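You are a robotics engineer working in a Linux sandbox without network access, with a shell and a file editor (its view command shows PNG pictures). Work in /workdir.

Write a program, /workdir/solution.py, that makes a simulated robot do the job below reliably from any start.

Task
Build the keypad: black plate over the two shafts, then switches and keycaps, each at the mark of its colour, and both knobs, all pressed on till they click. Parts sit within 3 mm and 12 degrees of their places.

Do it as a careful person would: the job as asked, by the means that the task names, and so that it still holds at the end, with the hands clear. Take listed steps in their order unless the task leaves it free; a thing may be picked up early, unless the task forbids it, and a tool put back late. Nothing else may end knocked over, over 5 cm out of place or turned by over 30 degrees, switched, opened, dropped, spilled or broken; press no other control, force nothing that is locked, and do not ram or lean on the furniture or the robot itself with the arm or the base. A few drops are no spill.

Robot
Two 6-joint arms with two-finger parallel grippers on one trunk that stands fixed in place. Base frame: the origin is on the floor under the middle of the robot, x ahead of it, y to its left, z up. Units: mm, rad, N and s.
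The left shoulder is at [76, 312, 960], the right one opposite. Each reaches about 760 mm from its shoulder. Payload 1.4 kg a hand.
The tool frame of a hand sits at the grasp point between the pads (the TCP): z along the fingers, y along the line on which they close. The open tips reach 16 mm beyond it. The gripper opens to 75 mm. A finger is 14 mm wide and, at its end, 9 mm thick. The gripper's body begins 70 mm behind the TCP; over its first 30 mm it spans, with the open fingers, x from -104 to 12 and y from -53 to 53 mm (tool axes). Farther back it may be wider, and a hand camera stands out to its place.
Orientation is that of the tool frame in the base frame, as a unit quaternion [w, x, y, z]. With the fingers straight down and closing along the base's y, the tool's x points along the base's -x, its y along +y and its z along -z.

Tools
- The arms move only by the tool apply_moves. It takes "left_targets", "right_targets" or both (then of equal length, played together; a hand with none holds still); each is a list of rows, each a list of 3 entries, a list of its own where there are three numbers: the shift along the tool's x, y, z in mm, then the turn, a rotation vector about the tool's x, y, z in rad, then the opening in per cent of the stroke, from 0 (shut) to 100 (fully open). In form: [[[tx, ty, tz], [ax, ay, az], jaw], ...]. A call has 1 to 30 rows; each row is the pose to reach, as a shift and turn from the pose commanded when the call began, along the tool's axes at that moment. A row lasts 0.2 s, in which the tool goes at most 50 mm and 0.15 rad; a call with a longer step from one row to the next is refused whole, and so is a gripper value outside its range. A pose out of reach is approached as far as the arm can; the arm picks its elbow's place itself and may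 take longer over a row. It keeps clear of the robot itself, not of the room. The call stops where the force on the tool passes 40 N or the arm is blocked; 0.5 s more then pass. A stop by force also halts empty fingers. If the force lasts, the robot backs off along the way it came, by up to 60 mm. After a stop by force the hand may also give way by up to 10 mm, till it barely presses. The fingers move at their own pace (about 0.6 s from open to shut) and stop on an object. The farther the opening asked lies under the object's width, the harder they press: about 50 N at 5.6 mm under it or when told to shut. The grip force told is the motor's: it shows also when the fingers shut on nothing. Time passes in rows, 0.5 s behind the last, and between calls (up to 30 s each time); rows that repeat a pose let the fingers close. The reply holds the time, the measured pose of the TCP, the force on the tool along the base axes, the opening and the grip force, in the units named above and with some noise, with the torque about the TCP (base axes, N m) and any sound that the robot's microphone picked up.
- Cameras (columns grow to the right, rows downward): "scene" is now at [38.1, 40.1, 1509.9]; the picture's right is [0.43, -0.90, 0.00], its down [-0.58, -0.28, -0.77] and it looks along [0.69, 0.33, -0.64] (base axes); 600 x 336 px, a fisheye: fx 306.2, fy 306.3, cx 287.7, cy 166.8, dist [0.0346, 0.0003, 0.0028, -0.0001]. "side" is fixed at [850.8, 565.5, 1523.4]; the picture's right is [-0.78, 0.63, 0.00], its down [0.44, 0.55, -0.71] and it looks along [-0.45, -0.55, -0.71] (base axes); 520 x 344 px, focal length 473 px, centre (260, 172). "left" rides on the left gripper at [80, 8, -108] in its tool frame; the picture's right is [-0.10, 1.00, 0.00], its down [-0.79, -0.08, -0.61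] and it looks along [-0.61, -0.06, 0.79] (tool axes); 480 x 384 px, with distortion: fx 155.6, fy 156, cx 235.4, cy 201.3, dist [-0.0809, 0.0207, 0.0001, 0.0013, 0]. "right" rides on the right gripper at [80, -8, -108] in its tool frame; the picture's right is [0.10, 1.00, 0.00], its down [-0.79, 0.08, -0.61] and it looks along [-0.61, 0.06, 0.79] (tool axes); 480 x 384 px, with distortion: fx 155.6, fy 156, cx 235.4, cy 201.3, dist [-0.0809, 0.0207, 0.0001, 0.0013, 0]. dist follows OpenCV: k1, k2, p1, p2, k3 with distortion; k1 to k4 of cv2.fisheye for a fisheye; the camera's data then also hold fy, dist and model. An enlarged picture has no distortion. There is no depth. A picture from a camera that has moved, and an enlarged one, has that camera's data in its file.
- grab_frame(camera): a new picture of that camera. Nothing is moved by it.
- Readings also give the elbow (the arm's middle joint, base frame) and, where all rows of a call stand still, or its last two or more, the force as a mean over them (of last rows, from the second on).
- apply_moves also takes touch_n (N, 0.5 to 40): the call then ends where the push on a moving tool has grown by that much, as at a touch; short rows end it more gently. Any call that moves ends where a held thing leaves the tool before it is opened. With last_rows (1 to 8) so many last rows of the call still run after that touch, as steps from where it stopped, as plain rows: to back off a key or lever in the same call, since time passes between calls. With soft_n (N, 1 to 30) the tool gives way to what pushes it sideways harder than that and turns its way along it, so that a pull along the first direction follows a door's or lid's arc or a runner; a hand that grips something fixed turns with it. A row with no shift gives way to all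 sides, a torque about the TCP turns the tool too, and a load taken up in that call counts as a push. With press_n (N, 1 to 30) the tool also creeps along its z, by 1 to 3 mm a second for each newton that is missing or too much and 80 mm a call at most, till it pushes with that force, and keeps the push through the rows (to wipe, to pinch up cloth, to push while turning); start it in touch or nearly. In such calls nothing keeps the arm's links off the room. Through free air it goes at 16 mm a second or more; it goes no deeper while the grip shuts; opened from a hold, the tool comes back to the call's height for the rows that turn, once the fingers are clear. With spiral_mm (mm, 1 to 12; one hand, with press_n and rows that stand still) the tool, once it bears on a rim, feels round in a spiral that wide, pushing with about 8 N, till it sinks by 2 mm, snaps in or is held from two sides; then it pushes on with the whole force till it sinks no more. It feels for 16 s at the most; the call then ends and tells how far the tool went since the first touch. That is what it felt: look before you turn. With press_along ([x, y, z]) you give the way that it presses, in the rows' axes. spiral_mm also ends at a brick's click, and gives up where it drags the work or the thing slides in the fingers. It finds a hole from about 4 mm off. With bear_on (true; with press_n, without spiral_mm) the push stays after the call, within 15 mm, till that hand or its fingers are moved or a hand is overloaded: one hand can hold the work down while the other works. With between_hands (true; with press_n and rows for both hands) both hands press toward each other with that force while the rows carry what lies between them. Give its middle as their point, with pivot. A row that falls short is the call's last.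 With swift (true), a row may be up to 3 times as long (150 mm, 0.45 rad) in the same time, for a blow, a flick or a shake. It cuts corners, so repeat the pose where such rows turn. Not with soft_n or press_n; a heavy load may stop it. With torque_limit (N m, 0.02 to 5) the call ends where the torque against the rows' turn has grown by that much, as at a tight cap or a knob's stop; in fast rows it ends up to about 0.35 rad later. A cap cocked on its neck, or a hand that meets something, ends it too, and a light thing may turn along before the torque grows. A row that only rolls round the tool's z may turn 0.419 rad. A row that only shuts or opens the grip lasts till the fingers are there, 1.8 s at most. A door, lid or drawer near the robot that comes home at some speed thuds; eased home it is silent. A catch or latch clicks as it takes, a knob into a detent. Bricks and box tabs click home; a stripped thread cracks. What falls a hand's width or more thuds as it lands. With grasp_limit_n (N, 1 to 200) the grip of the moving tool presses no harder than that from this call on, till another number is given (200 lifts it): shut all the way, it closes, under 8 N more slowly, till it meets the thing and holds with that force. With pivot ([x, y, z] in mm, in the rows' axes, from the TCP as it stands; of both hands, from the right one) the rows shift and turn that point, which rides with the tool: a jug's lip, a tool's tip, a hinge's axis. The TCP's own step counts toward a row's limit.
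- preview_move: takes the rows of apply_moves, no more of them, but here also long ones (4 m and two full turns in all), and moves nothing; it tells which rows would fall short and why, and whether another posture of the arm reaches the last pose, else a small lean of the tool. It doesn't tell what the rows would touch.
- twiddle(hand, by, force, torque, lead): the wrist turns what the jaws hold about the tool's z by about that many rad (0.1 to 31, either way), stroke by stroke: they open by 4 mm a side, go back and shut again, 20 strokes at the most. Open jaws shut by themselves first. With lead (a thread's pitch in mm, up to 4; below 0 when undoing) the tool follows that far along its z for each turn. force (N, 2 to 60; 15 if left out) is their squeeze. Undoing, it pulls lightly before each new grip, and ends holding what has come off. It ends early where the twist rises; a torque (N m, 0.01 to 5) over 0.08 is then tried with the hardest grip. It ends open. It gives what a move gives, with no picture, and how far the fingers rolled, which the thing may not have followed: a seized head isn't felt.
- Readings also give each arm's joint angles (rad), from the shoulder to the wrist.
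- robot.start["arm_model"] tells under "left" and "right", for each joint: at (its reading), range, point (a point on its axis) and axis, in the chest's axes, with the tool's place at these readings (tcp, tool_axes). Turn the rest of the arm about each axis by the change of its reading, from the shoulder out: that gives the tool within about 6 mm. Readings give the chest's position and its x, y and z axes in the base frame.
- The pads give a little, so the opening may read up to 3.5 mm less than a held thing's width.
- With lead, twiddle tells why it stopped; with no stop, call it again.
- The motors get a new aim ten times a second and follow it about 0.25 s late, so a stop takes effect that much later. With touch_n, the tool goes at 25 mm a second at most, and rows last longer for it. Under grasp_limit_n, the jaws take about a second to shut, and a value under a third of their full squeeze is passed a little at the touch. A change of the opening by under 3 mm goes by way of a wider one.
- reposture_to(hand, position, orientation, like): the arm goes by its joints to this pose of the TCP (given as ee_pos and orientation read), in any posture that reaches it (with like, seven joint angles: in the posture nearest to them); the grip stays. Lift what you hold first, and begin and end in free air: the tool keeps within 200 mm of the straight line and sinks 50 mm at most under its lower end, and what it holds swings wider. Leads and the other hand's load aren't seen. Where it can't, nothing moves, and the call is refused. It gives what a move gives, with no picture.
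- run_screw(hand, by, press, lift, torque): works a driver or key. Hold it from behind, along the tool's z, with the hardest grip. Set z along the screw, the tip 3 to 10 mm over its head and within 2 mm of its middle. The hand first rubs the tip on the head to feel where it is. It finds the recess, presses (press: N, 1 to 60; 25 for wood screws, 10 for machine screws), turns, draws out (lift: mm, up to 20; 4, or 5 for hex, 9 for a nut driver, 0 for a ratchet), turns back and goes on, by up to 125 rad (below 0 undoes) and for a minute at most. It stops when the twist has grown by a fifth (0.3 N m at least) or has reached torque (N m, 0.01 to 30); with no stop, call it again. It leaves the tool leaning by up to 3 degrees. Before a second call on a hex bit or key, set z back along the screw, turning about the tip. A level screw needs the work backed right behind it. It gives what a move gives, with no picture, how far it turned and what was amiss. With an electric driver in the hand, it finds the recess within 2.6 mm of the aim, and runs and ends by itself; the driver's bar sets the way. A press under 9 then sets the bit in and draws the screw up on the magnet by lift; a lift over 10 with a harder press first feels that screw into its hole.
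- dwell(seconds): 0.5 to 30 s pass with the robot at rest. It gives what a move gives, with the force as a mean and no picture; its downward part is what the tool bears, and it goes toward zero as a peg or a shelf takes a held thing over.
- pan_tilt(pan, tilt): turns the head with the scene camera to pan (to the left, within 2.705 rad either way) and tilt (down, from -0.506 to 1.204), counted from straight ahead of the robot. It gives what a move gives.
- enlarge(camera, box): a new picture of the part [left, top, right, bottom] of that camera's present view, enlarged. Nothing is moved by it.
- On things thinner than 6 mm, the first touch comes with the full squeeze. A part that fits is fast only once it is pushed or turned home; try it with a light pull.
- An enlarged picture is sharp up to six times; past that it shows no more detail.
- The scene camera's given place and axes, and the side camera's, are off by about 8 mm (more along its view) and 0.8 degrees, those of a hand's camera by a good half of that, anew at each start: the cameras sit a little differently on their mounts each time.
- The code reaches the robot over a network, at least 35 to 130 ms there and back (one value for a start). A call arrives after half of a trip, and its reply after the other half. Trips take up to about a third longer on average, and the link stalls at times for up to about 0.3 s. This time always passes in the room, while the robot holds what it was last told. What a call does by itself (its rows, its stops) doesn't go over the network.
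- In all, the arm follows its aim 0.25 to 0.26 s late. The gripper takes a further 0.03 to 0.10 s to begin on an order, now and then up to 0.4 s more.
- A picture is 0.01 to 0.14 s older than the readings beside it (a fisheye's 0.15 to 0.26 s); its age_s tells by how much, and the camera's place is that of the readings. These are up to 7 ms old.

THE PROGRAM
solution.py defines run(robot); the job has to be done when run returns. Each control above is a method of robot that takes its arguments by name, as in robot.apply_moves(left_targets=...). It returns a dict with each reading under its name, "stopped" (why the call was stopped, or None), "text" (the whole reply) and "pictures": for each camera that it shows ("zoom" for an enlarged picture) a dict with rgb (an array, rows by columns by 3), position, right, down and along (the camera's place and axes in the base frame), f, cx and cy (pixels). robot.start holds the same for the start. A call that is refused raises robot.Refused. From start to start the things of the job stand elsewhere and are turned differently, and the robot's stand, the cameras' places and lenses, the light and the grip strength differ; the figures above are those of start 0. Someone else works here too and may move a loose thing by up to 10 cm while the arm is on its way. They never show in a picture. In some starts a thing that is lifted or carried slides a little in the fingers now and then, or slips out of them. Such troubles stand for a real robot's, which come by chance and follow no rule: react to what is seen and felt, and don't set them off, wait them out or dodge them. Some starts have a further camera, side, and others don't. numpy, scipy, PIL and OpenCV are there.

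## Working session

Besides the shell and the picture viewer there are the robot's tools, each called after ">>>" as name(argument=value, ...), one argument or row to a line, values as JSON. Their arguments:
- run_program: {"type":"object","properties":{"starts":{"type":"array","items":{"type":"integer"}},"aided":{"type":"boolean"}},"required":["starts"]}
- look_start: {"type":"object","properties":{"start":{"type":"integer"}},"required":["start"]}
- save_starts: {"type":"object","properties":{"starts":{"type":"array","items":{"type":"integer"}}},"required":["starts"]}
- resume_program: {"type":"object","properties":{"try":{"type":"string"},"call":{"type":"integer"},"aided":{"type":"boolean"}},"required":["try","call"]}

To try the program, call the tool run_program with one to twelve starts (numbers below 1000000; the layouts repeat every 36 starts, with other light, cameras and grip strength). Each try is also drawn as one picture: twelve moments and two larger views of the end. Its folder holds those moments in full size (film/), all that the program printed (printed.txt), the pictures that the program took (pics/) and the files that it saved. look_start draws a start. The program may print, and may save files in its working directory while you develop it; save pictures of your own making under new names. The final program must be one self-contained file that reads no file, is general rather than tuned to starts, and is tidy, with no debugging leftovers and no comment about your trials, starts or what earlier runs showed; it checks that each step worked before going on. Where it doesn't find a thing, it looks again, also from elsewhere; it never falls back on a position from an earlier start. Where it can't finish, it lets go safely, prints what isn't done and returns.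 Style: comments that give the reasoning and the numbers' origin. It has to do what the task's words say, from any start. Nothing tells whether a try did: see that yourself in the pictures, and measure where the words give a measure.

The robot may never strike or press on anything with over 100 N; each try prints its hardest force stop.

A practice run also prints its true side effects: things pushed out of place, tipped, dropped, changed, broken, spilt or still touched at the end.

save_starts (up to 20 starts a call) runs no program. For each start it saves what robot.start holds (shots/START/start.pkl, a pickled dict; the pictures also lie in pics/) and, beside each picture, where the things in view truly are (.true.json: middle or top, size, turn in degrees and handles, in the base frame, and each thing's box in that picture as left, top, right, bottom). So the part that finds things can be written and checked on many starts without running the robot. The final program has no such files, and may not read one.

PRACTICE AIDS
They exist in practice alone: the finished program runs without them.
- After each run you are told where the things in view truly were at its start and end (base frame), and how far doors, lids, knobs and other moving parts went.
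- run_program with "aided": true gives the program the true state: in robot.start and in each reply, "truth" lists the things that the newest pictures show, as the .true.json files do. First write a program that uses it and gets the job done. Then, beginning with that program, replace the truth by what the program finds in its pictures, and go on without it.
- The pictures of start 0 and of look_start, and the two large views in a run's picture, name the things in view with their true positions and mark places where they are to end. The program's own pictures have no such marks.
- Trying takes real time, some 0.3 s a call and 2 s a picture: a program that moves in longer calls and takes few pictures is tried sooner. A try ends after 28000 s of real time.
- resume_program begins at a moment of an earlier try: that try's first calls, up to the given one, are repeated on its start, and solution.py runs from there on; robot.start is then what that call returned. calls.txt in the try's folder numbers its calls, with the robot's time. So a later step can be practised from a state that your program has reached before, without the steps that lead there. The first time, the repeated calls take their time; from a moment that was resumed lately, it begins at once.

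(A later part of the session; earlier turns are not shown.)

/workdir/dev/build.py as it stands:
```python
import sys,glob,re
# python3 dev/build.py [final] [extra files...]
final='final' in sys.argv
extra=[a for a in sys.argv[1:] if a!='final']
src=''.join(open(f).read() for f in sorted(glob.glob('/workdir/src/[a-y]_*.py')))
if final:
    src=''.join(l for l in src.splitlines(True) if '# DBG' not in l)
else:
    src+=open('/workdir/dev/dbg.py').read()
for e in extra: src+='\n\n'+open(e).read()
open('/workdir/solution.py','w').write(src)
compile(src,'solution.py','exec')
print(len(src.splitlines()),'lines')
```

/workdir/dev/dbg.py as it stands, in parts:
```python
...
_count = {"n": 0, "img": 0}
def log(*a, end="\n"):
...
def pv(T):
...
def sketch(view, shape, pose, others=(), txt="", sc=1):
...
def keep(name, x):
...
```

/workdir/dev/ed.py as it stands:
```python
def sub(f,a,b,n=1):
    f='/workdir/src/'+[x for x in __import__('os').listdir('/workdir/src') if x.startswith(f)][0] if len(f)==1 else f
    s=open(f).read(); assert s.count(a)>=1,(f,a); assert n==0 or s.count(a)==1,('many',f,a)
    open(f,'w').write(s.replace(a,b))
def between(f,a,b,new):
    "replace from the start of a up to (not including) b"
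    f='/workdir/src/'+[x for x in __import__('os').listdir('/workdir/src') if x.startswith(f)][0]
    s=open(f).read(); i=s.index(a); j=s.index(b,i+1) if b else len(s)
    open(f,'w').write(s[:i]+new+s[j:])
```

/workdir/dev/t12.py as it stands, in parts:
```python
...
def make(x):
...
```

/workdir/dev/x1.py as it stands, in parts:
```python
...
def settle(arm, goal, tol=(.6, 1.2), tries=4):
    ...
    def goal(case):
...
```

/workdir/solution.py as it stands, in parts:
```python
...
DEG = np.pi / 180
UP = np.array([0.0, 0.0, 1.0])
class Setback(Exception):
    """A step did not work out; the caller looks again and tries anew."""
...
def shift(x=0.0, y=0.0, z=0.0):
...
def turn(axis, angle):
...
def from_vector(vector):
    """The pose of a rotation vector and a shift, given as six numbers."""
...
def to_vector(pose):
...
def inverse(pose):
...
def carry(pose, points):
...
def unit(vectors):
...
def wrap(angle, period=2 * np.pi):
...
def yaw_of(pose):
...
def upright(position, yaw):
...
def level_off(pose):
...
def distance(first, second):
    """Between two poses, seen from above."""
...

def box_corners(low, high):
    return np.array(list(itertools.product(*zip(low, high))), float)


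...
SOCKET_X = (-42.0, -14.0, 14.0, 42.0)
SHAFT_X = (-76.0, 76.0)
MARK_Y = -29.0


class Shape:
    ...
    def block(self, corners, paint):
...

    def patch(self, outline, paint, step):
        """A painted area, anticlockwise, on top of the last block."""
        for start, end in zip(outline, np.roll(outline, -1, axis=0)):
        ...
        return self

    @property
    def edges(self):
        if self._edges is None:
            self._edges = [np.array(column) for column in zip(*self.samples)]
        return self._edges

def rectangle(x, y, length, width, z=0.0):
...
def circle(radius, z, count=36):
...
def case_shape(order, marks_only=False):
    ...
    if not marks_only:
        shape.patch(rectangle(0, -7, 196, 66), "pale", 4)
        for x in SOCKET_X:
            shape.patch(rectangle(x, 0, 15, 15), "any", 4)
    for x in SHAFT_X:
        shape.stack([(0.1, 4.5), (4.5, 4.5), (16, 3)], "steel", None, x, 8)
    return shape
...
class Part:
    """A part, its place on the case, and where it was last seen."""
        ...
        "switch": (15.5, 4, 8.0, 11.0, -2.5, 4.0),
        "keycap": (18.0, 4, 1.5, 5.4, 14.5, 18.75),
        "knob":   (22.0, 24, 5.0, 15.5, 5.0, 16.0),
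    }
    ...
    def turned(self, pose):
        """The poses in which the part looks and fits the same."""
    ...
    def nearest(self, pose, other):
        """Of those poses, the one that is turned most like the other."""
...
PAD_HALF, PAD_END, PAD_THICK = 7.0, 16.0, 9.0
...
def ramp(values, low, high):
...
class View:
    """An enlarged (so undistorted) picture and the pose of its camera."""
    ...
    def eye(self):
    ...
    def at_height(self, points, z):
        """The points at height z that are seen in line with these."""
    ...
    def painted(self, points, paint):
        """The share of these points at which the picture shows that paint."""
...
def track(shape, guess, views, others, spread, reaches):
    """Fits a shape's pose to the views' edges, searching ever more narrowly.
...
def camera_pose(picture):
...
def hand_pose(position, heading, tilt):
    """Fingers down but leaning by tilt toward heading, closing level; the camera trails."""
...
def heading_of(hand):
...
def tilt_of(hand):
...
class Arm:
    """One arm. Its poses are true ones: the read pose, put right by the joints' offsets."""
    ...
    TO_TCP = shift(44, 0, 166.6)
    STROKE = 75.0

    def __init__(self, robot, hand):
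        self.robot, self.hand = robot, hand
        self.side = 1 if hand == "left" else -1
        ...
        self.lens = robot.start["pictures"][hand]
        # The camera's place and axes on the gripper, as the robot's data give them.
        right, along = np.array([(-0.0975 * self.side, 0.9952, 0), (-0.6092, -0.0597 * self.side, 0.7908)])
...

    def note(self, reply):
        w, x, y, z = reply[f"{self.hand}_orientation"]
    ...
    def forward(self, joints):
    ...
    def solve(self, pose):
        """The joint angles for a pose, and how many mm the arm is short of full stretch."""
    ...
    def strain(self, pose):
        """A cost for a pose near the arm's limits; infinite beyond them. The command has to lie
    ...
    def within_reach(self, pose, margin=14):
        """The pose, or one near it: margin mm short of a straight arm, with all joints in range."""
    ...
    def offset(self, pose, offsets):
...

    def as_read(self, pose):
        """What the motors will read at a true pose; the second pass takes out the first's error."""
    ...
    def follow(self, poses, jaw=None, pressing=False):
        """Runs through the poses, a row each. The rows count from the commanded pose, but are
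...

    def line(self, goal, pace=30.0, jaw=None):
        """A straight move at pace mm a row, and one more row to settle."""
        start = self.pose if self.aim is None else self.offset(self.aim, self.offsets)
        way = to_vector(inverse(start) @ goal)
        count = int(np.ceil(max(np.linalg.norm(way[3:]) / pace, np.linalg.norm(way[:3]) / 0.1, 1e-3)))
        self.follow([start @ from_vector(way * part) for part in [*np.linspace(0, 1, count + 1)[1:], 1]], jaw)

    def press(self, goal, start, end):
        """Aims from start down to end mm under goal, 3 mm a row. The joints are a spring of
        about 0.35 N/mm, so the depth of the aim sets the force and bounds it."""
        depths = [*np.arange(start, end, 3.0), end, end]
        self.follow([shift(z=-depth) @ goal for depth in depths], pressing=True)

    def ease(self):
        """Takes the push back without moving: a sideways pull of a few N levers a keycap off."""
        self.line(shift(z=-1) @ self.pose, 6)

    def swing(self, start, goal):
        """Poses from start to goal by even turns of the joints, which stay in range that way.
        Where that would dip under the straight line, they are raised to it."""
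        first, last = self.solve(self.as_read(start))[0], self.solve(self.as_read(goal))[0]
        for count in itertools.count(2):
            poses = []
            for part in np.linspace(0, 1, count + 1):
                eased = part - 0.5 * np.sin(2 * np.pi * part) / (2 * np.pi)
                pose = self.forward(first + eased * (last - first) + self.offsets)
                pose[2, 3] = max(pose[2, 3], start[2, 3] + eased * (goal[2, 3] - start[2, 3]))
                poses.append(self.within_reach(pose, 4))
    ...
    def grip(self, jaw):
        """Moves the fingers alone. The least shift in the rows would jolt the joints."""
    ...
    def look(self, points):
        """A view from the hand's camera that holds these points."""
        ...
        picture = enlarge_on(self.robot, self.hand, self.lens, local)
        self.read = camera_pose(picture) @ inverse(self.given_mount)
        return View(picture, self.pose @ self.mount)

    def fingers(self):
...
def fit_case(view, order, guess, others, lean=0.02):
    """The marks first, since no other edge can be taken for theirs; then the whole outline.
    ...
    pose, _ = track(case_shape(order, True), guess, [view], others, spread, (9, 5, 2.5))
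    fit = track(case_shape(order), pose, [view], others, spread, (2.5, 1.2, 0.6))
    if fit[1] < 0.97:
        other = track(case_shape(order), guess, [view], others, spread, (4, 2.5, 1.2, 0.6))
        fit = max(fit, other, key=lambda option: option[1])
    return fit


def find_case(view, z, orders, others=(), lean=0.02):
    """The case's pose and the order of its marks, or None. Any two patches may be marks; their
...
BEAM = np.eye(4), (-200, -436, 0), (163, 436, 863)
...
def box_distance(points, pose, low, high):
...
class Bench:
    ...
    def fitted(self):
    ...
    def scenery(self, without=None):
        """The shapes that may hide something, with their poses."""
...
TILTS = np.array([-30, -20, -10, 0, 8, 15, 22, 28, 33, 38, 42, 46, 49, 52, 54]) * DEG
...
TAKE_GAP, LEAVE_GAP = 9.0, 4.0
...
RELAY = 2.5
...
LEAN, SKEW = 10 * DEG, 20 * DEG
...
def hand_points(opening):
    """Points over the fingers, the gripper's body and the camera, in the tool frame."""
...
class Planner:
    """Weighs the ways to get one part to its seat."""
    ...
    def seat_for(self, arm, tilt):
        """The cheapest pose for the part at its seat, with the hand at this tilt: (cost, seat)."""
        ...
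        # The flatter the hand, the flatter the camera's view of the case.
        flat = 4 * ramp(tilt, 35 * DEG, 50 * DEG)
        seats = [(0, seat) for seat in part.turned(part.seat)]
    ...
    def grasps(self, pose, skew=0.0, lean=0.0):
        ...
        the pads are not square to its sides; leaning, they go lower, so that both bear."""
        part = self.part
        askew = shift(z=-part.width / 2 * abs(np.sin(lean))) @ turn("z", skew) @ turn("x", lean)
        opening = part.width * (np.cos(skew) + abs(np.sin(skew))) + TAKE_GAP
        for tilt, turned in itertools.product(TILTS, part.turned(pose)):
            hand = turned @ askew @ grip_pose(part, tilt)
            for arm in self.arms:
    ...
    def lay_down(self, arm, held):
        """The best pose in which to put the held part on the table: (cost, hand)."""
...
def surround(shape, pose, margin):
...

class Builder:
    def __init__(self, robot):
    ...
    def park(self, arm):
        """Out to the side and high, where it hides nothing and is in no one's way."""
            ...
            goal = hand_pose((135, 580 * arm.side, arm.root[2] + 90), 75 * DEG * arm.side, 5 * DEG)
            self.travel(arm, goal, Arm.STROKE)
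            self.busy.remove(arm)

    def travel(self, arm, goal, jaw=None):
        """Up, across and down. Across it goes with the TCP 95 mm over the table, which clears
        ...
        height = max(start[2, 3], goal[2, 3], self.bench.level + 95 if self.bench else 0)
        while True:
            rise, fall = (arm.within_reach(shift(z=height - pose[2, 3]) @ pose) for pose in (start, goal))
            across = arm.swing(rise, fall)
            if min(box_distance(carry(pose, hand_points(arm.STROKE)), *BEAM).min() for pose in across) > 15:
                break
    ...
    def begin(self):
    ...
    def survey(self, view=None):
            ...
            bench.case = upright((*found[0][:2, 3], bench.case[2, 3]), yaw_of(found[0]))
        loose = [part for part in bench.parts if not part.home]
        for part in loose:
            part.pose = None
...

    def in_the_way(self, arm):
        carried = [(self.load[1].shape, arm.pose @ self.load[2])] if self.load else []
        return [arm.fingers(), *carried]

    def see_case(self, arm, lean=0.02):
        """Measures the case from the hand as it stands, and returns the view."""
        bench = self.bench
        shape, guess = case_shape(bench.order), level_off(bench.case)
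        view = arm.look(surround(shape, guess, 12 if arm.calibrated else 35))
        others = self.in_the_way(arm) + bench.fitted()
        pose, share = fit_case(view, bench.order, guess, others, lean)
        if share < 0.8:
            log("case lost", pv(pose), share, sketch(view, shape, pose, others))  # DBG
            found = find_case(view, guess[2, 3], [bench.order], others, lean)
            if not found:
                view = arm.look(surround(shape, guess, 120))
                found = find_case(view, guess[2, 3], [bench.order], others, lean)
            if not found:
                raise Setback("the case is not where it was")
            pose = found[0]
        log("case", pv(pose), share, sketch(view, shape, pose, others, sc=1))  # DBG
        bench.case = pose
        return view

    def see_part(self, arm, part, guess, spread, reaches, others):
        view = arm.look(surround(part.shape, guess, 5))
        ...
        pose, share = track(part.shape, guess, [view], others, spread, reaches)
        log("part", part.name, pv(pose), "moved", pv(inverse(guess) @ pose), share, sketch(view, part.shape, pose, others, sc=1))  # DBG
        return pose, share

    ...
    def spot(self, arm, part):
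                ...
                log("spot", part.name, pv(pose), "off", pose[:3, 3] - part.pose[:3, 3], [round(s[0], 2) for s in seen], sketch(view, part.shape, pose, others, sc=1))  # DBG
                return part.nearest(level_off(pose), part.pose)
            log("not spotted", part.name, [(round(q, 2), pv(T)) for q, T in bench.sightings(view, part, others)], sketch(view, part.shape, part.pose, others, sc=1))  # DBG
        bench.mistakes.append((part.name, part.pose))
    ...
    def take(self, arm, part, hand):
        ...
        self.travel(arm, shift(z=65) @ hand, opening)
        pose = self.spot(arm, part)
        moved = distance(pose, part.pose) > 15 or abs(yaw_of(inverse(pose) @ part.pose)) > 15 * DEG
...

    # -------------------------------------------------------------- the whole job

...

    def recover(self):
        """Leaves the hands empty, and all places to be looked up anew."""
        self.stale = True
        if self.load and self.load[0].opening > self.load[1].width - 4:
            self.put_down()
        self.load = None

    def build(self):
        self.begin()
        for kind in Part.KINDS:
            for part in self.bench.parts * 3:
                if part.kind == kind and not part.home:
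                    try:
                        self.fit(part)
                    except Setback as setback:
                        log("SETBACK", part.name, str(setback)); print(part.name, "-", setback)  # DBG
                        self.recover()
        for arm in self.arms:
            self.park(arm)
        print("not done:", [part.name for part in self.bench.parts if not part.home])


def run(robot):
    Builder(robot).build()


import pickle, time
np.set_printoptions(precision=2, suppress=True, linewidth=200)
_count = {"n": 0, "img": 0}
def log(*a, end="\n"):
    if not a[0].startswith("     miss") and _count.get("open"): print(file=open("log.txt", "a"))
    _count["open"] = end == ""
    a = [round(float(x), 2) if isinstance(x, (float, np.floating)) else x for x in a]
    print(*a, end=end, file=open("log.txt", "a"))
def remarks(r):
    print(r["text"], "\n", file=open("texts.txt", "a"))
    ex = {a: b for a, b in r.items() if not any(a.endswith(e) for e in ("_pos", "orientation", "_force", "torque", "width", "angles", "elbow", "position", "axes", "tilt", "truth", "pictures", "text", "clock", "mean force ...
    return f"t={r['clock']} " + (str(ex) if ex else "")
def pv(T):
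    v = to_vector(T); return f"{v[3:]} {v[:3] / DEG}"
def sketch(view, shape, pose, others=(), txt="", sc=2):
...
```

View /tmp/a.png

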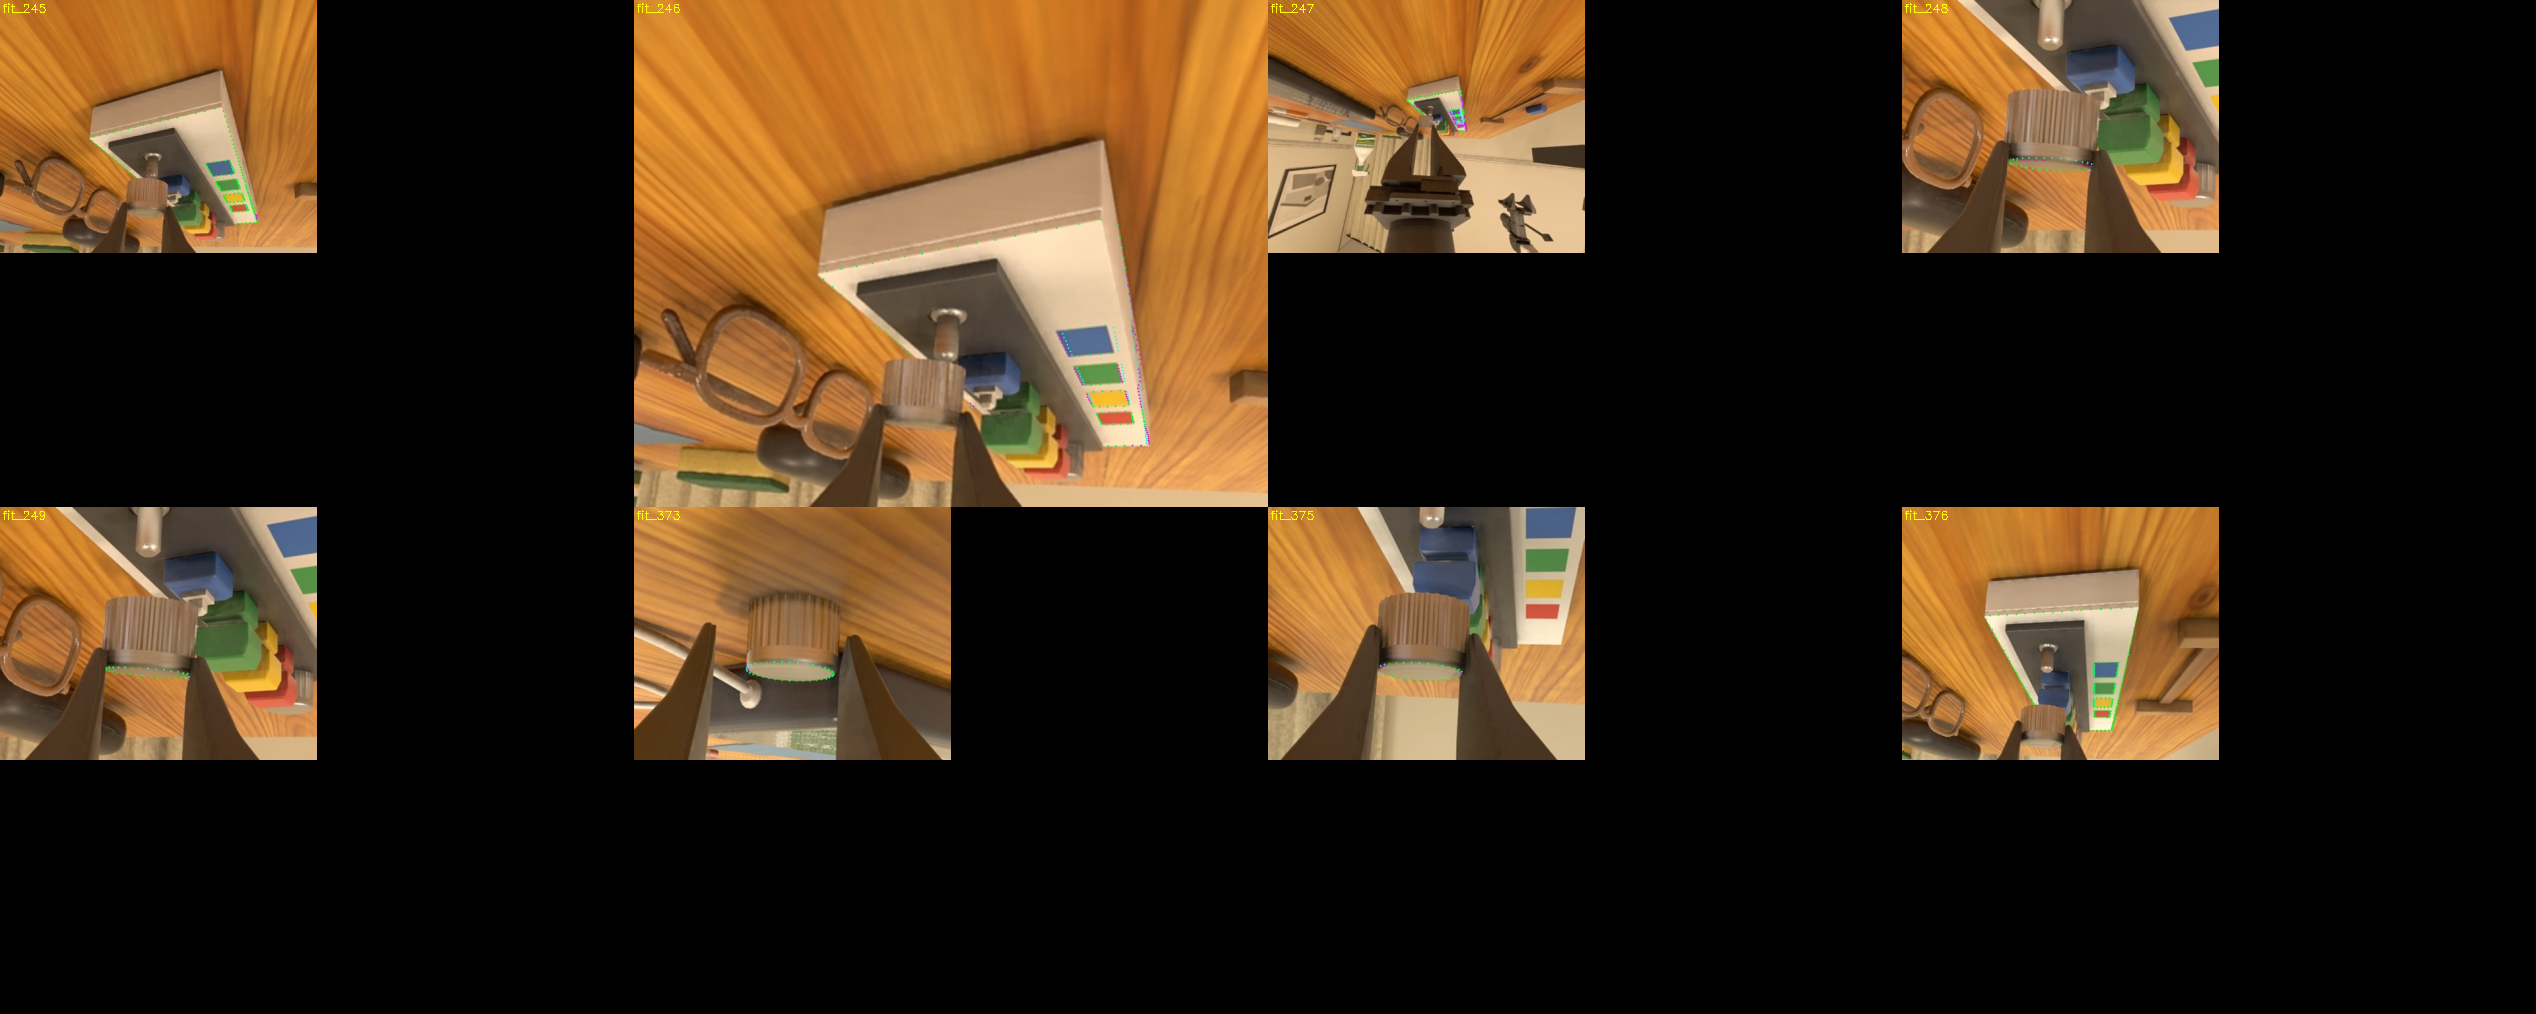

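```bash
cd /workdir && python3 - <<'E'
exec(open('dev/ed.py').read())
# ---- shapes
between('b','    def patch(self','    @property','''    def patch(self, outline, paint, step, brink=False):
        """A painted area, anticlockwise, on top of the last block. At the block's brink an edge
        does not count where its wall shows as a thin strip, whose foot could be taken for it."""
        for start, end in zip(outline, np.roll(outline, -1, axis=0)):
            outward = unit(np.cross(end - start, UP))
            self.edge(start, end, (UP, outward if brink else 0.01 * outward - UP), paint, step)
            if brink:
                self.edge(start, end, (outward - 0.3 * UP, -UP), paint, step)
        return self

''')
sub('b','''        shape.patch(rectangle(0, -7, 196, 66), "pale", 4)
        for x in SOCKET_X:
            shape.patch(rectangle(x, 0, 15, 15), "any", 4)
''','''        shape.patch(rectangle(0, -7, 196, 66), "pale", 4, brink=True)
''')
sub('b','"keycap": (18.0, 4, 1.5,','"keycap": (18.0, 4, 1.0,')
sub('b','"knob":   (22.0, 24, 5.0,','"knob":   (22.0, 24, 4.0,')
sub('e','''    fit = track(case_shape(order), pose, [view], others, spread, (2.5, 1.2, 0.6))
    if fit[1] < 0.97:
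        other = track(case_shape(order), guess, [view], others, spread, (4, 2.5, 1.2, 0.6))
        fit = max(fit, other, key=lambda option: option[1])
    return fit
''','''    fit = track(case_shape(order), pose, [view], others, spread, (2.5, 1.2, 0.6))
    for start in (guess, pose):
        if fit[1] < 0.97:
            other = track(case_shape(order), start, [view], others, spread, (5, 4, 2.5, 1.2, 0.6))
            fit = max(fit, other, key=lambda option: option[1])
    return fit
''')
# ---- arm
between('d','''        # The camera's place and axes on the gripper''','''    def note(''','''        self.given_mount = self.mount = inverse(self.read) @ camera_pose(self.lens)

''')
sub('d','''    STROKE = 75.0
''','''    STROKE = 75.0
    # The joints' springs in N mm/rad, from the torque read against their lag under a push.
    STIFFNESS = np.array([80, 90, 80, 20, 20, 20]) * 1e3
''')
between('d','    def line(self','    def swing(','''    def line(self, goal, pace=30.0, jaw=None):
        """A straight move at pace mm a row, and one more row to settle."""
        self.follow([*straight(self.aimed, goal, pace), goal], jaw)

    def press(self, goal, force):
        """Goes gently to goal, and aims past it as far as it takes to push down with this force.
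        Aiming straight down would also shove outward, as shoulder and elbow give way."""
        joints = self.solve(goal)[0]
        levers = np.array([self.forward(joints + 1e-3 * step)[2, 3] - goal[2, 3] for step in np.eye(6)]) / 1e-3
        aim = self.forward(joints - force * levers / self.STIFFNESS)
        lead = straight(self.pose, goal, 3) if self.aim is None else [self.aimed]
        self.follow([*lead, *straight(lead[-1], aim, 4), aim], pressing=True)

    def feel(self, goal):
        """Lowers the hand to a touch near goal: it has one when 5 mm more bring it no lower."""
        for depth in range(4, 30, 5):
            before = self.pose[2, 3]
            self.press(shift(z=-depth) @ goal, 0.5)
            if depth > 4 and self.pose[2, 3] > before - 1:
                return self.ease()
        raise Setback(f"the {self.hand} hand finds nothing under it")

    def ease(self):
        """Takes the push back without moving: a sideways pull of a few N levers a keycap off."""
        self.line(shift(z=-1) @ self.pose, 8)

''')
sub('d','''    def as_read(self, pose):''','''    @property
    def aimed(self):
        return self.pose if self.aim is None else self.offset(self.aim, self.offsets)

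    def as_read(self, pose):''')
sub('d','''        self.read = camera_pose(picture) @ inverse(self.given_mount)
''','''        keep("lookdiff", to_vector(inverse(self.read) @ camera_pose(picture) @ inverse(self.given_mount)))  # DBG
        self.read = camera_pose(picture) @ inverse(self.given_mount)
''')
sub('a','''def box_corners(''','''def straight(start, goal, pace):
    """Poses on the straight way to goal, pace mm and 0.1 rad apart at the most."""
    way = to_vector(inverse(start) @ goal)
    count = int(np.ceil(max(np.linalg.norm(way[3:]) / pace, np.linalg.norm(way[:3]) / 0.1, 1e-3)))
    return [start @ from_vector(way * part) for part in np.linspace(0, 1, count + 1)[1:]]


def box_corners(''')
# ---- plan
sub('g','flat = 4 * ramp(tilt, 35 * DEG, 50 * DEG)','flat = 6 * ramp(tilt, 28 * DEG, 46 * DEG)')
sub('g','''        part = self.part
        fitter =''','''        part = self.part
        if part.kind == "plate" and self.bench.rest is not None:
            return min(((self.cost(arm, pose @ inverse(held), part.width + TAKE_GAP, self.boxes), pose @ inverse(held))
                        for pose in part.turned(self.bench.rest)), key=lambda option: option[0])
        fitter =''')
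# ---- work
sub('h','self.travel(arm, goal, Arm.STROKE)\n            self.busy.remove','self.travel(arm, goal)\n            self.busy.remove')
sub('h','''            if min(box_distance(carry(pose, hand_points(arm.STROKE)), *BEAM).min() for pose in across) > 15:''','''            if min(box_distance(carry(pose, points), *BEAM).min() for pose in across) > 15:''')
sub('h','''        while True:
            rise,''','''        points = hand_points(arm.STROKE)
        if self.load and self.load.arm is arm:
            points = np.vstack([points, carry(self.load.held, self.load.part.shape.corners)])
        while True:
            rise,''')
sub('h','''        loose = [part for part in bench.parts if not part.home]
''','''        loose = [part for part in bench.parts if not part.home and not (self.load and self.load.part is part)]
''')
between('h','    def in_the_way','    def see_part','''    def in_the_way(self, arm):
        carried = [(self.load.part.shape, self.load.pose)] if self.load else []
        return [arm.fingers(), *carried]

    def see_case(self, arm, lean=0.015):
        """Measures the case from the hand as it stands, and returns the view."""
        bench = self.bench
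        shape, guess = case_shape(bench.order), level_off(bench.case)
        others = self.in_the_way(arm) + bench.scenery()[1:]
        for margin in (12 if arm.calibrated else 35, 120, 12):
            view = arm.look(surround(shape, guess, margin))
            if margin < 100:
                pose, share = fit_case(view, bench.order, guess, others, lean)
                log("case", pv(pose), share, sketch(view, shape, pose, others), dump("case", view, shape, guess, others))  # DBG
                if share > 0.8:
                    bench.case = pose
                    return view
            found = find_case(view, guess[2, 3], [bench.order], self.in_the_way(arm), lean)
            log("case lost", found and pv(found[0]))  # DBG
            if found:
                guess = level_off(found[0])
        raise Setback("the case is not where it was")

''')
sub('h','''share, sketch(view, part.shape, pose, others, sc=1))  # DBG
        return pose, share''','''share, sketch(view, part.shape, pose, others), dump(part.name, view, part.shape, guess, others))  # DBG
        return pose, share, view''')
sub('h','''class Builder:''','''class Load:
    """A part in a hand."""

    def __init__(self, arm, part, held):
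        self.arm, self.part = arm, part
        # Its pose in the tool frame: as last seen, and as it was gripped.
        self.held = self.gripped = held
        self.clicks = arm.clicks

    @property
    def pose(self):
        return self.arm.pose @ self.held

    @property
    def clicked(self):
        return self.arm.clicks > self.clicks

    @property
    def lost(self):
        # The pads give by up to 3.5 mm.
        return self.arm.opening < self.part.width - 4

    def hand_for(self, pose):
        return pose @ inverse(self.held)


class Builder:''')
sub('h','''                return part.nearest(level_off(pose), part.pose)
''','''                return part.nearest(level_off(pose), part.pose), view
''')
between('h','''        pose = self.spot(arm, part)''','''    # -------------------------------------------------------------- the whole job''','''        pose, above = self.spot(arm, part)
        moved = distance(pose, part.pose) > 15 or abs(yaw_of(inverse(pose) @ part.pose)) > 15 * DEG
        part.pose = pose
        if moved or arm.strain(pose @ grip) == np.inf:
            return False
        self.straddle(arm, part, grip, above)
        held = inverse(arm.pose) @ part.pose
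        arm.grip(0)
        if not part.width - 4 < arm.opening < opening - TAKE_GAP + 2.5:
            arm.grip(opening)
            raise Setback(f"the fingers missed the {part.name}")
        # Closing, they push the part to the middle, and turn it square if it nearly was.
        centre = carry(held, (0, 0, part.middle))
        held = shift(y=-centre[1]) @ held
        askew = wrap(np.arctan2(-held[1, 0], held[1, 1]), 2 * np.pi / part.turns)
        if abs(askew) < SKEW / 2:
            held = held @ turn("z", askew)
        self.load, part.pose = Load(arm, part, held), None
        log("held0", pv(held))  # DBG
        return True

    def straddle(self, arm, part, grip, above):
        """Lowers the open fingers round the part, in stages with a look after each: the arm misses
        its aim by a few per cent of a move."""
        spotted = part.pose

        def standing_on(level):
            point = above.at_height(carry(spotted, (0, 0, part.middle)), level + part.middle)
            return upright(point - part.middle * UP, yaw_of(spotted))

        def error(guess, spread):
            pose, share, _ = self.see_part(arm, part, guess, (0.01, 0.01, 0.1, *spread), (5, 3, 1.5, 0.6),
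                                           self.bench.scenery(part))
            if share < 0.3:
                raise Setback(f"the {part.name} was lost from sight")
            part.pose = part.nearest(level_off(pose), part.pose)
            log("  take error", (inverse(upright(arm.pose[:3, 3], yaw_of(arm.pose))) @ part.pose @ grip)[:3, 3])  # DBG
            return (inverse(upright(arm.pose[:3, 3], yaw_of(arm.pose))) @ part.pose @ grip)[:3, 3]

        # Keycaps and knobs mirror the wood, so that their size tells their distance to 4 mm only.
        # The fingertips feel for the table, on which the line of sight then places them.
        by_touch = part.kind in ("keycap", "knob")
        guess, spread = spotted, (3, 3, 3)
        if by_touch and abs(spotted[2, 3] - self.bench.level) < 10:
            part.pose = guess = standing_on(self.bench.level)
            spread = (3, 3, 1)
        for height in (22, 15, 15):
            arm.line(arm.within_reach(shift(z=height) @ part.pose @ grip, 4), 10)
            if abs(error(guess, spread)[1]) < 2.5:
                break
        if by_touch:
            arm.line(arm.within_reach(shift(z=4 - part.low) @ part.pose @ grip, 4), 5)
            arm.feel(shift(z=-part.low) @ part.pose @ grip)
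            level = carry(arm.pose, [(PAD_HALF, 0, PAD_END), (-PAD_HALF, 0, PAD_END)])[:, 2].min()
            log("  felt", level, "seen", spotted[2, 3], "bench", self.bench.level)  # DBG
            part.pose = guess = standing_on(level)
            spread = (1.5, 1.5, 0.2)
        # A switch must be held clear of the plate that it sinks into; a knob is high enough for more.
        bounds = np.array([1.8, 2.0, {"keycap": 1.5, "knob": 2.5}.get(part.kind, 1.0)])
        for attempt in range(5):
            if attempt or part.kind != "keycap":
                arm.line(arm.within_reach(part.pose @ grip, 4), 5)
            if (abs(error(guess, spread)) < bounds * (1 + 0.25 * attempt)).all():
                return
        raise Setback(f"the fingers do not get round the {part.name}")

    def see_load(self):
        """Measures the part in the fingers. Its distance is known best from how it was gripped,
        unless it has slid."""
        load = self.load
        arm, part = load.arm, load.part
        if load.lost:
            raise Setback(f"the {part.name} slipped out")
        roll, play = {"plate": (0.1, 1.5), "switch": (0.01, 1.5), "keycap": (0.01, 0.7), "knob": (0.01, 0.5)}[part.kind]
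        others = self.bench.scenery()
        pose, share, view = self.see_part(arm, part, arm.pose @ load.gripped, (roll, 0.03, 0.02, play, 0.5, play),
                                          (2.5, 1.2, 0.6), others)
        if share < 0.7:
            slid, better = track(part.shape, load.pose, [view], [arm.fingers(), *others],
                                 (roll, 0.2, 0.02, 3, 0.5, 3), (7, 4, 2, 1, 0.6))
            log("  slid?", pv(inverse(pose) @ slid), better)  # DBG
            if better > share + 0.15:
                pose, share, load.gripped = slid, better, inverse(arm.pose) @ slid
        if share < 0.35:
            raise Setback(f"the {part.name} sits badly in the fingers")
        load.held = inverse(arm.pose) @ pose

    def let_go(self, gap):
        arm, part = self.load.arm, self.load.part
        part.pose = level_off(self.load.pose)
        arm.grip(arm.opening + gap + 1)
        self.load = None
        arm.line(arm.within_reach(shift(z=35) @ arm.pose), 10)

    def put_down(self):
        arm, part = self.load.arm, self.load.part
        cost, hand = Planner(self.bench, self.arms, part, self.failures).lay_down(arm, self.load.held)
        if cost == np.inf:
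            raise Setback(f"there is no free place for the {part.name}")
        self.travel(arm, shift(z=25) @ hand)
        arm.line(shift(z=6) @ hand, 8)
        arm.feel(hand)
        self.let_go(TAKE_GAP)

    # -------------------------------------------------------------- fitting a part

    def bring(self, seat):
        """Carries the held part over its seat, and after the case if that has been moved."""
        load, bench = self.load, self.bench
        arm, part = load.arm, load.part
        for _ in range(3):
            before = bench.case
            self.travel(arm, load.hand_for(shift(z=part.entry + 32) @ before @ seat))
            try:
                self.see_case(arm)
                if distance(bench.case, before) < 12:
                    return seat
                self.stale = True
            except Setback:
                self.survey()
            planner = Planner(bench, self.arms, part, self.failures)
            cost, seat = planner.seat_for(arm, tilt_of(inverse(load.held)))
            if cost > min(planner.seat_for(other, tilt)[0] for other in self.arms for tilt in TILTS) + RELAY:
                raise Setback(f"the case has been moved, and the {part.name} needs another grip")
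        raise Setback("the case cannot be made out from the hand")

    def see_seat(self, seat):
        """The held part's seat in the base frame. A switch goes by its hole in the plate, which
        has 1 mm of play."""
        arm, bench = self.load.arm, self.bench
        view = self.see_case(arm)
        if self.load.part.kind != "switch":
            return bench.case @ seat
        others = [*self.in_the_way(arm), *bench.fitted()[1:]]
        plate, share = track(bench.plate.shape, bench.case, [view], others,
                             (0.001, 0.001, 0.01, 0.7, 0.7, 0.05), (2, 1, 0.6))
        log("  plate", pv(inverse(bench.case) @ plate), share)  # DBG
        return (plate if share > 0.5 else bench.case) @ seat

    def hover(self, seat, place, rim, heights, bound):
        """Steers the held part to just over the rim of its seat, looking after each move.
        Gives the seat's pose, or None if the part is not in line with it."""
        load = self.load
        reach = np.array([(x, 0, 0) for x in (SHAFT_X if load.part.kind == "plate" else (0,))])
        for attempt in range(4):
            for height in heights:
                load.arm.line(load.hand_for(shift(z=rim + height) @ place), 4)
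                place = self.see_seat(seat)
                error = carry(load.pose, reach) - carry(place, reach)
                log("  MISS", load.part.name, pv(shift(z=-rim) @ inverse(place) @ load.pose))  # DBG
                # Already in: pulling it out again might lift the case.
                if load.clicked or error[:, 2].max() < rim - 2.5:
                    return place
            if np.linalg.norm(error[:, :2], axis=1).max() < bound * (1 + 0.3 * attempt):
                return place
        return None

    def try_seat(self, seat, rim, heights, bound):
        """Lines the part up and pushes it in lightly. Gives how high over its seat it stays."""
        load = self.load
        place = self.hover(seat, self.see_seat(seat), rim, heights, bound)
        if place is None:
            return np.inf
        if not load.clicked:
            # Enough to go in, too little to wrench the part if it has missed.
            load.arm.press(load.hand_for(shift(z=-2) @ place), 3)
        if load.clicked:
            self.see_case(load.arm); log("  ON", load.part.name, pv(inverse(self.bench.case @ seat) @ load.pose))  # DBG
            return 0.0
        self.see_case(load.arm)
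        log("  TOUCH", load.part.name, pv(inverse(self.bench.case @ seat) @ load.pose))  # DBG
        return (load.pose - self.bench.case @ seat)[2, 3]

    def insert(self, seat):
        """Brings the held part to its seat and pushes it on; lets go only once it is on."""
        load, bench = self.load, self.bench
        arm, part = load.arm, load.part
        seat = self.bring(seat)
        bias = 0.0
        # One camera is least sure along its line of sight, so later tries aim nearer and farther.
        for ahead in (0, 0, 0, 1.2, -1.2, 2.4, -2.4, 0):
            arm.line(load.hand_for(shift(z=part.entry + 14) @ bench.case @ seat), 8)
            self.see_load()
            high = self.try_seat(seat @ shift(bias + ahead), part.entry, (7, 2.5), 1.2)
            if part.kind == "knob" and abs(high - part.entry) < 2.5:
                # It stands on the shaft, whose height is known: that tells the camera's error.
                sight = carry(inverse(load.held), arm.mount[:3, 3]) - (0, 0, part.middle)
                bias = np.clip(sight[0] / sight[2] * (high - part.entry), -2.5, 2.5)
                log("  bias", bias)  # DBG
            if high > part.entry / 2:
                continue
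            if part.kind == "plate":
                # On the shafts it has 2 mm of play, but over their collars, 4.5 mm high, only 1.
                for _ in range(5):
                    if high > 2.5:
                        high = self.try_seat(seat, COLLAR, (2,), 0.7)
            elif not load.clicked:
                # The catches take up to 10 N.
                arm.press(load.hand_for(shift(z=-2) @ bench.case @ seat), 10)
                self.see_case(arm); log("  ON2", part.name, pv(inverse(bench.case @ seat) @ load.pose), load.clicked)  # DBG
                if part.kind == "keycap" and not load.clicked:
                    continue
            arm.ease()
            self.let_go(LEAVE_GAP)
            return self.finish(load, seat)
        raise Setback(f"the {part.name} does not go on")

    def see_seated(self, arm, part, seat):
        """How far the part is from its seat, as a pose; None if it is not there at all."""
        bench = self.bench
        view = self.see_case(arm)
        place = part.nearest(bench.case @ part.seat, bench.case @ seat)
        others = [entry for entry in bench.scenery(part) if entry[0] is not part.shape]
        pose, share, _ = self.see_part(arm, part, place, (0.02, 0.02, 0.02, 1, 1, 2), (5, 3, 1.5, 0.6), others)
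        error = inverse(place) @ pose
        # A bare switch has a keycap's colour and nearly its outline, but a white stem.
        covered = part.kind != "keycap" or view.painted(carry(place, circle(3, part.top - 5, 8)), part.paint) > 0.6
        log("  CHECK", part.name, pv(error), share, covered)  # DBG
        return error if share > 0.35 and covered and np.hypot(*error[:2, 3]) < 3.5 else None

    def finish(self, load, seat):
        """Checks the part in its seat, and presses on it with shut fingers until it is home."""
        arm, part, bench = load.arm, load.part, self.bench
        heading, tilt = heading_of(arm.pose), tilt_of(arm.pose)
        for push, force in enumerate((10, 16, None)):
            error = self.see_seated(arm, part, seat)
            if error is None:
                break
            # The plate has no catch; it is home when it lies flat after a push.
            high = carry(error, part.shape.corners)[:, 2].max() - part.top
            if load.clicked or part.kind == "plate" and push and high < 2 or not force and error[2, 3] < 0.5:
                part.home = True
                return
            if force:
                # The pads' lowest edge bears on the middle of the part's top.
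                hand = hand_pose((0, 0, 0), heading, tilt)
                edge = np.copysign(PAD_HALF - 2, tilt) * ramp(abs(tilt), 0, 8 * DEG)
                top = carry(bench.case @ part.seat, (0, 0, part.top + error[2, 3]))
                hand[:3, 3] = top - carry(hand, (edge, 0, PAD_END))
                arm.line(shift(z=8) @ hand, 8, 0)
                arm.line(shift(z=3) @ hand, 3)
                arm.press(shift(z=-2) @ hand, force)
                self.see_case(arm); log("  TIPS", carry(inverse(bench.case) @ arm.pose, [(7, 0, 16), (-7, 0, 16)]).ravel())  # DBG
                arm.ease()
                arm.line(arm.within_reach(shift(z=25) @ hand), 10)
        raise Setback(f"the {part.name} does not sit in its place")

''')
between('h','    def recover(self)','def run(robot)','''    def recover(self):
        """Leaves the hands empty, and all places to be looked up anew."""
        self.stale = True
        load = self.load
        if not load:
            return
        if load.lost:
            self.load = None
        elif load.clicked:
            load.arm.ease()
            self.let_go(LEAVE_GAP)
            self.finish(load, load.part.seat)
        else:
            self.survey()
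            self.put_down()

    def ready(self, part):
        """Whether what lies under the part is on."""
        if part.kind == "keycap":
            return any(other.home for other in self.bench.parts if other.name == f"{part.paint} switch")
        return part.kind == "plate" or self.bench.plate.home

    def build(self):
        self.begin()
        for kind in Part.KINDS:
            for part in self.bench.parts * 4:
                if part.kind == kind and not part.home and self.ready(part):
                    try:
                        self.recover()
                        self.fit(part)
                    except Setback as setback:
                        log("SETBACK", part.name, str(setback)); print(part.name, "-", setback)  # DBG
                        self.stale = True
        self.recover()
        for arm in self.arms:
            self.park(arm)
        print("not done:", [part.name for part in self.bench.parts if not part.home])


''')
sub('h','''        """Leaves the hands empty, and all places to be looked up anew."""
        self.stale = True
''','''        """Empties a hand that a setback has left holding something."""
''')
sub('h','''                        self.recover()
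                        self.fit(part)
''','''                        self.recover()
                        if not part.home:
                            self.fit(part)
''')
sub('b','MARK_Y = -29.0\n','MARK_Y = -29.0\nCOLLAR = 4.5\n')
sub('b','(4.5, 4.5), (16, 3)','(COLLAR, 4.5), (16, 3)')
open('dev/dbg.py','a').write('''
def _named(make):
    def made(*a):
        shape = make(*a); shape.made = (make.__name__, a); return shape
    return made
case_shape, plate_shape, switch_shape, keycap_shape, knob_shape, finger_shape = map(_named, (case_shape, plate_shape, switch_shape, keycap_shape, knob_shape, finger_shape))
_view_init = View.__init__
def _init(self, picture, pose):
    _view_init(self, picture, pose); self.picture = picture
View.__init__ = _init
def dump(name, view, shape, guess, others):
    p = view.picture
    keep("views", dict(n=_count["img"], name=name, jpg=cv2.imencode(".jpg", p["rgb"][..., ::-1], [1, 97, cv2.IMWRITE_JPEG_SAMPLING_FACTOR, cv2.IMWRITE_JPEG_SAMPLING_FACTOR_444])[1], f=p["f"], cx=p["cx"], cy=p["cy"], pose=view.pose, shape=shape.made, guess=guess, others=[(s.made, T) for s, T in others]))
    return ""
''')
E
grep -n "self.load\[" src/*.py; python3 dev/build.py; python3 -m pyflakes solution.py 2>&1 | head
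```

```text
1682 lines
python3.13: No module named pyflakes
```

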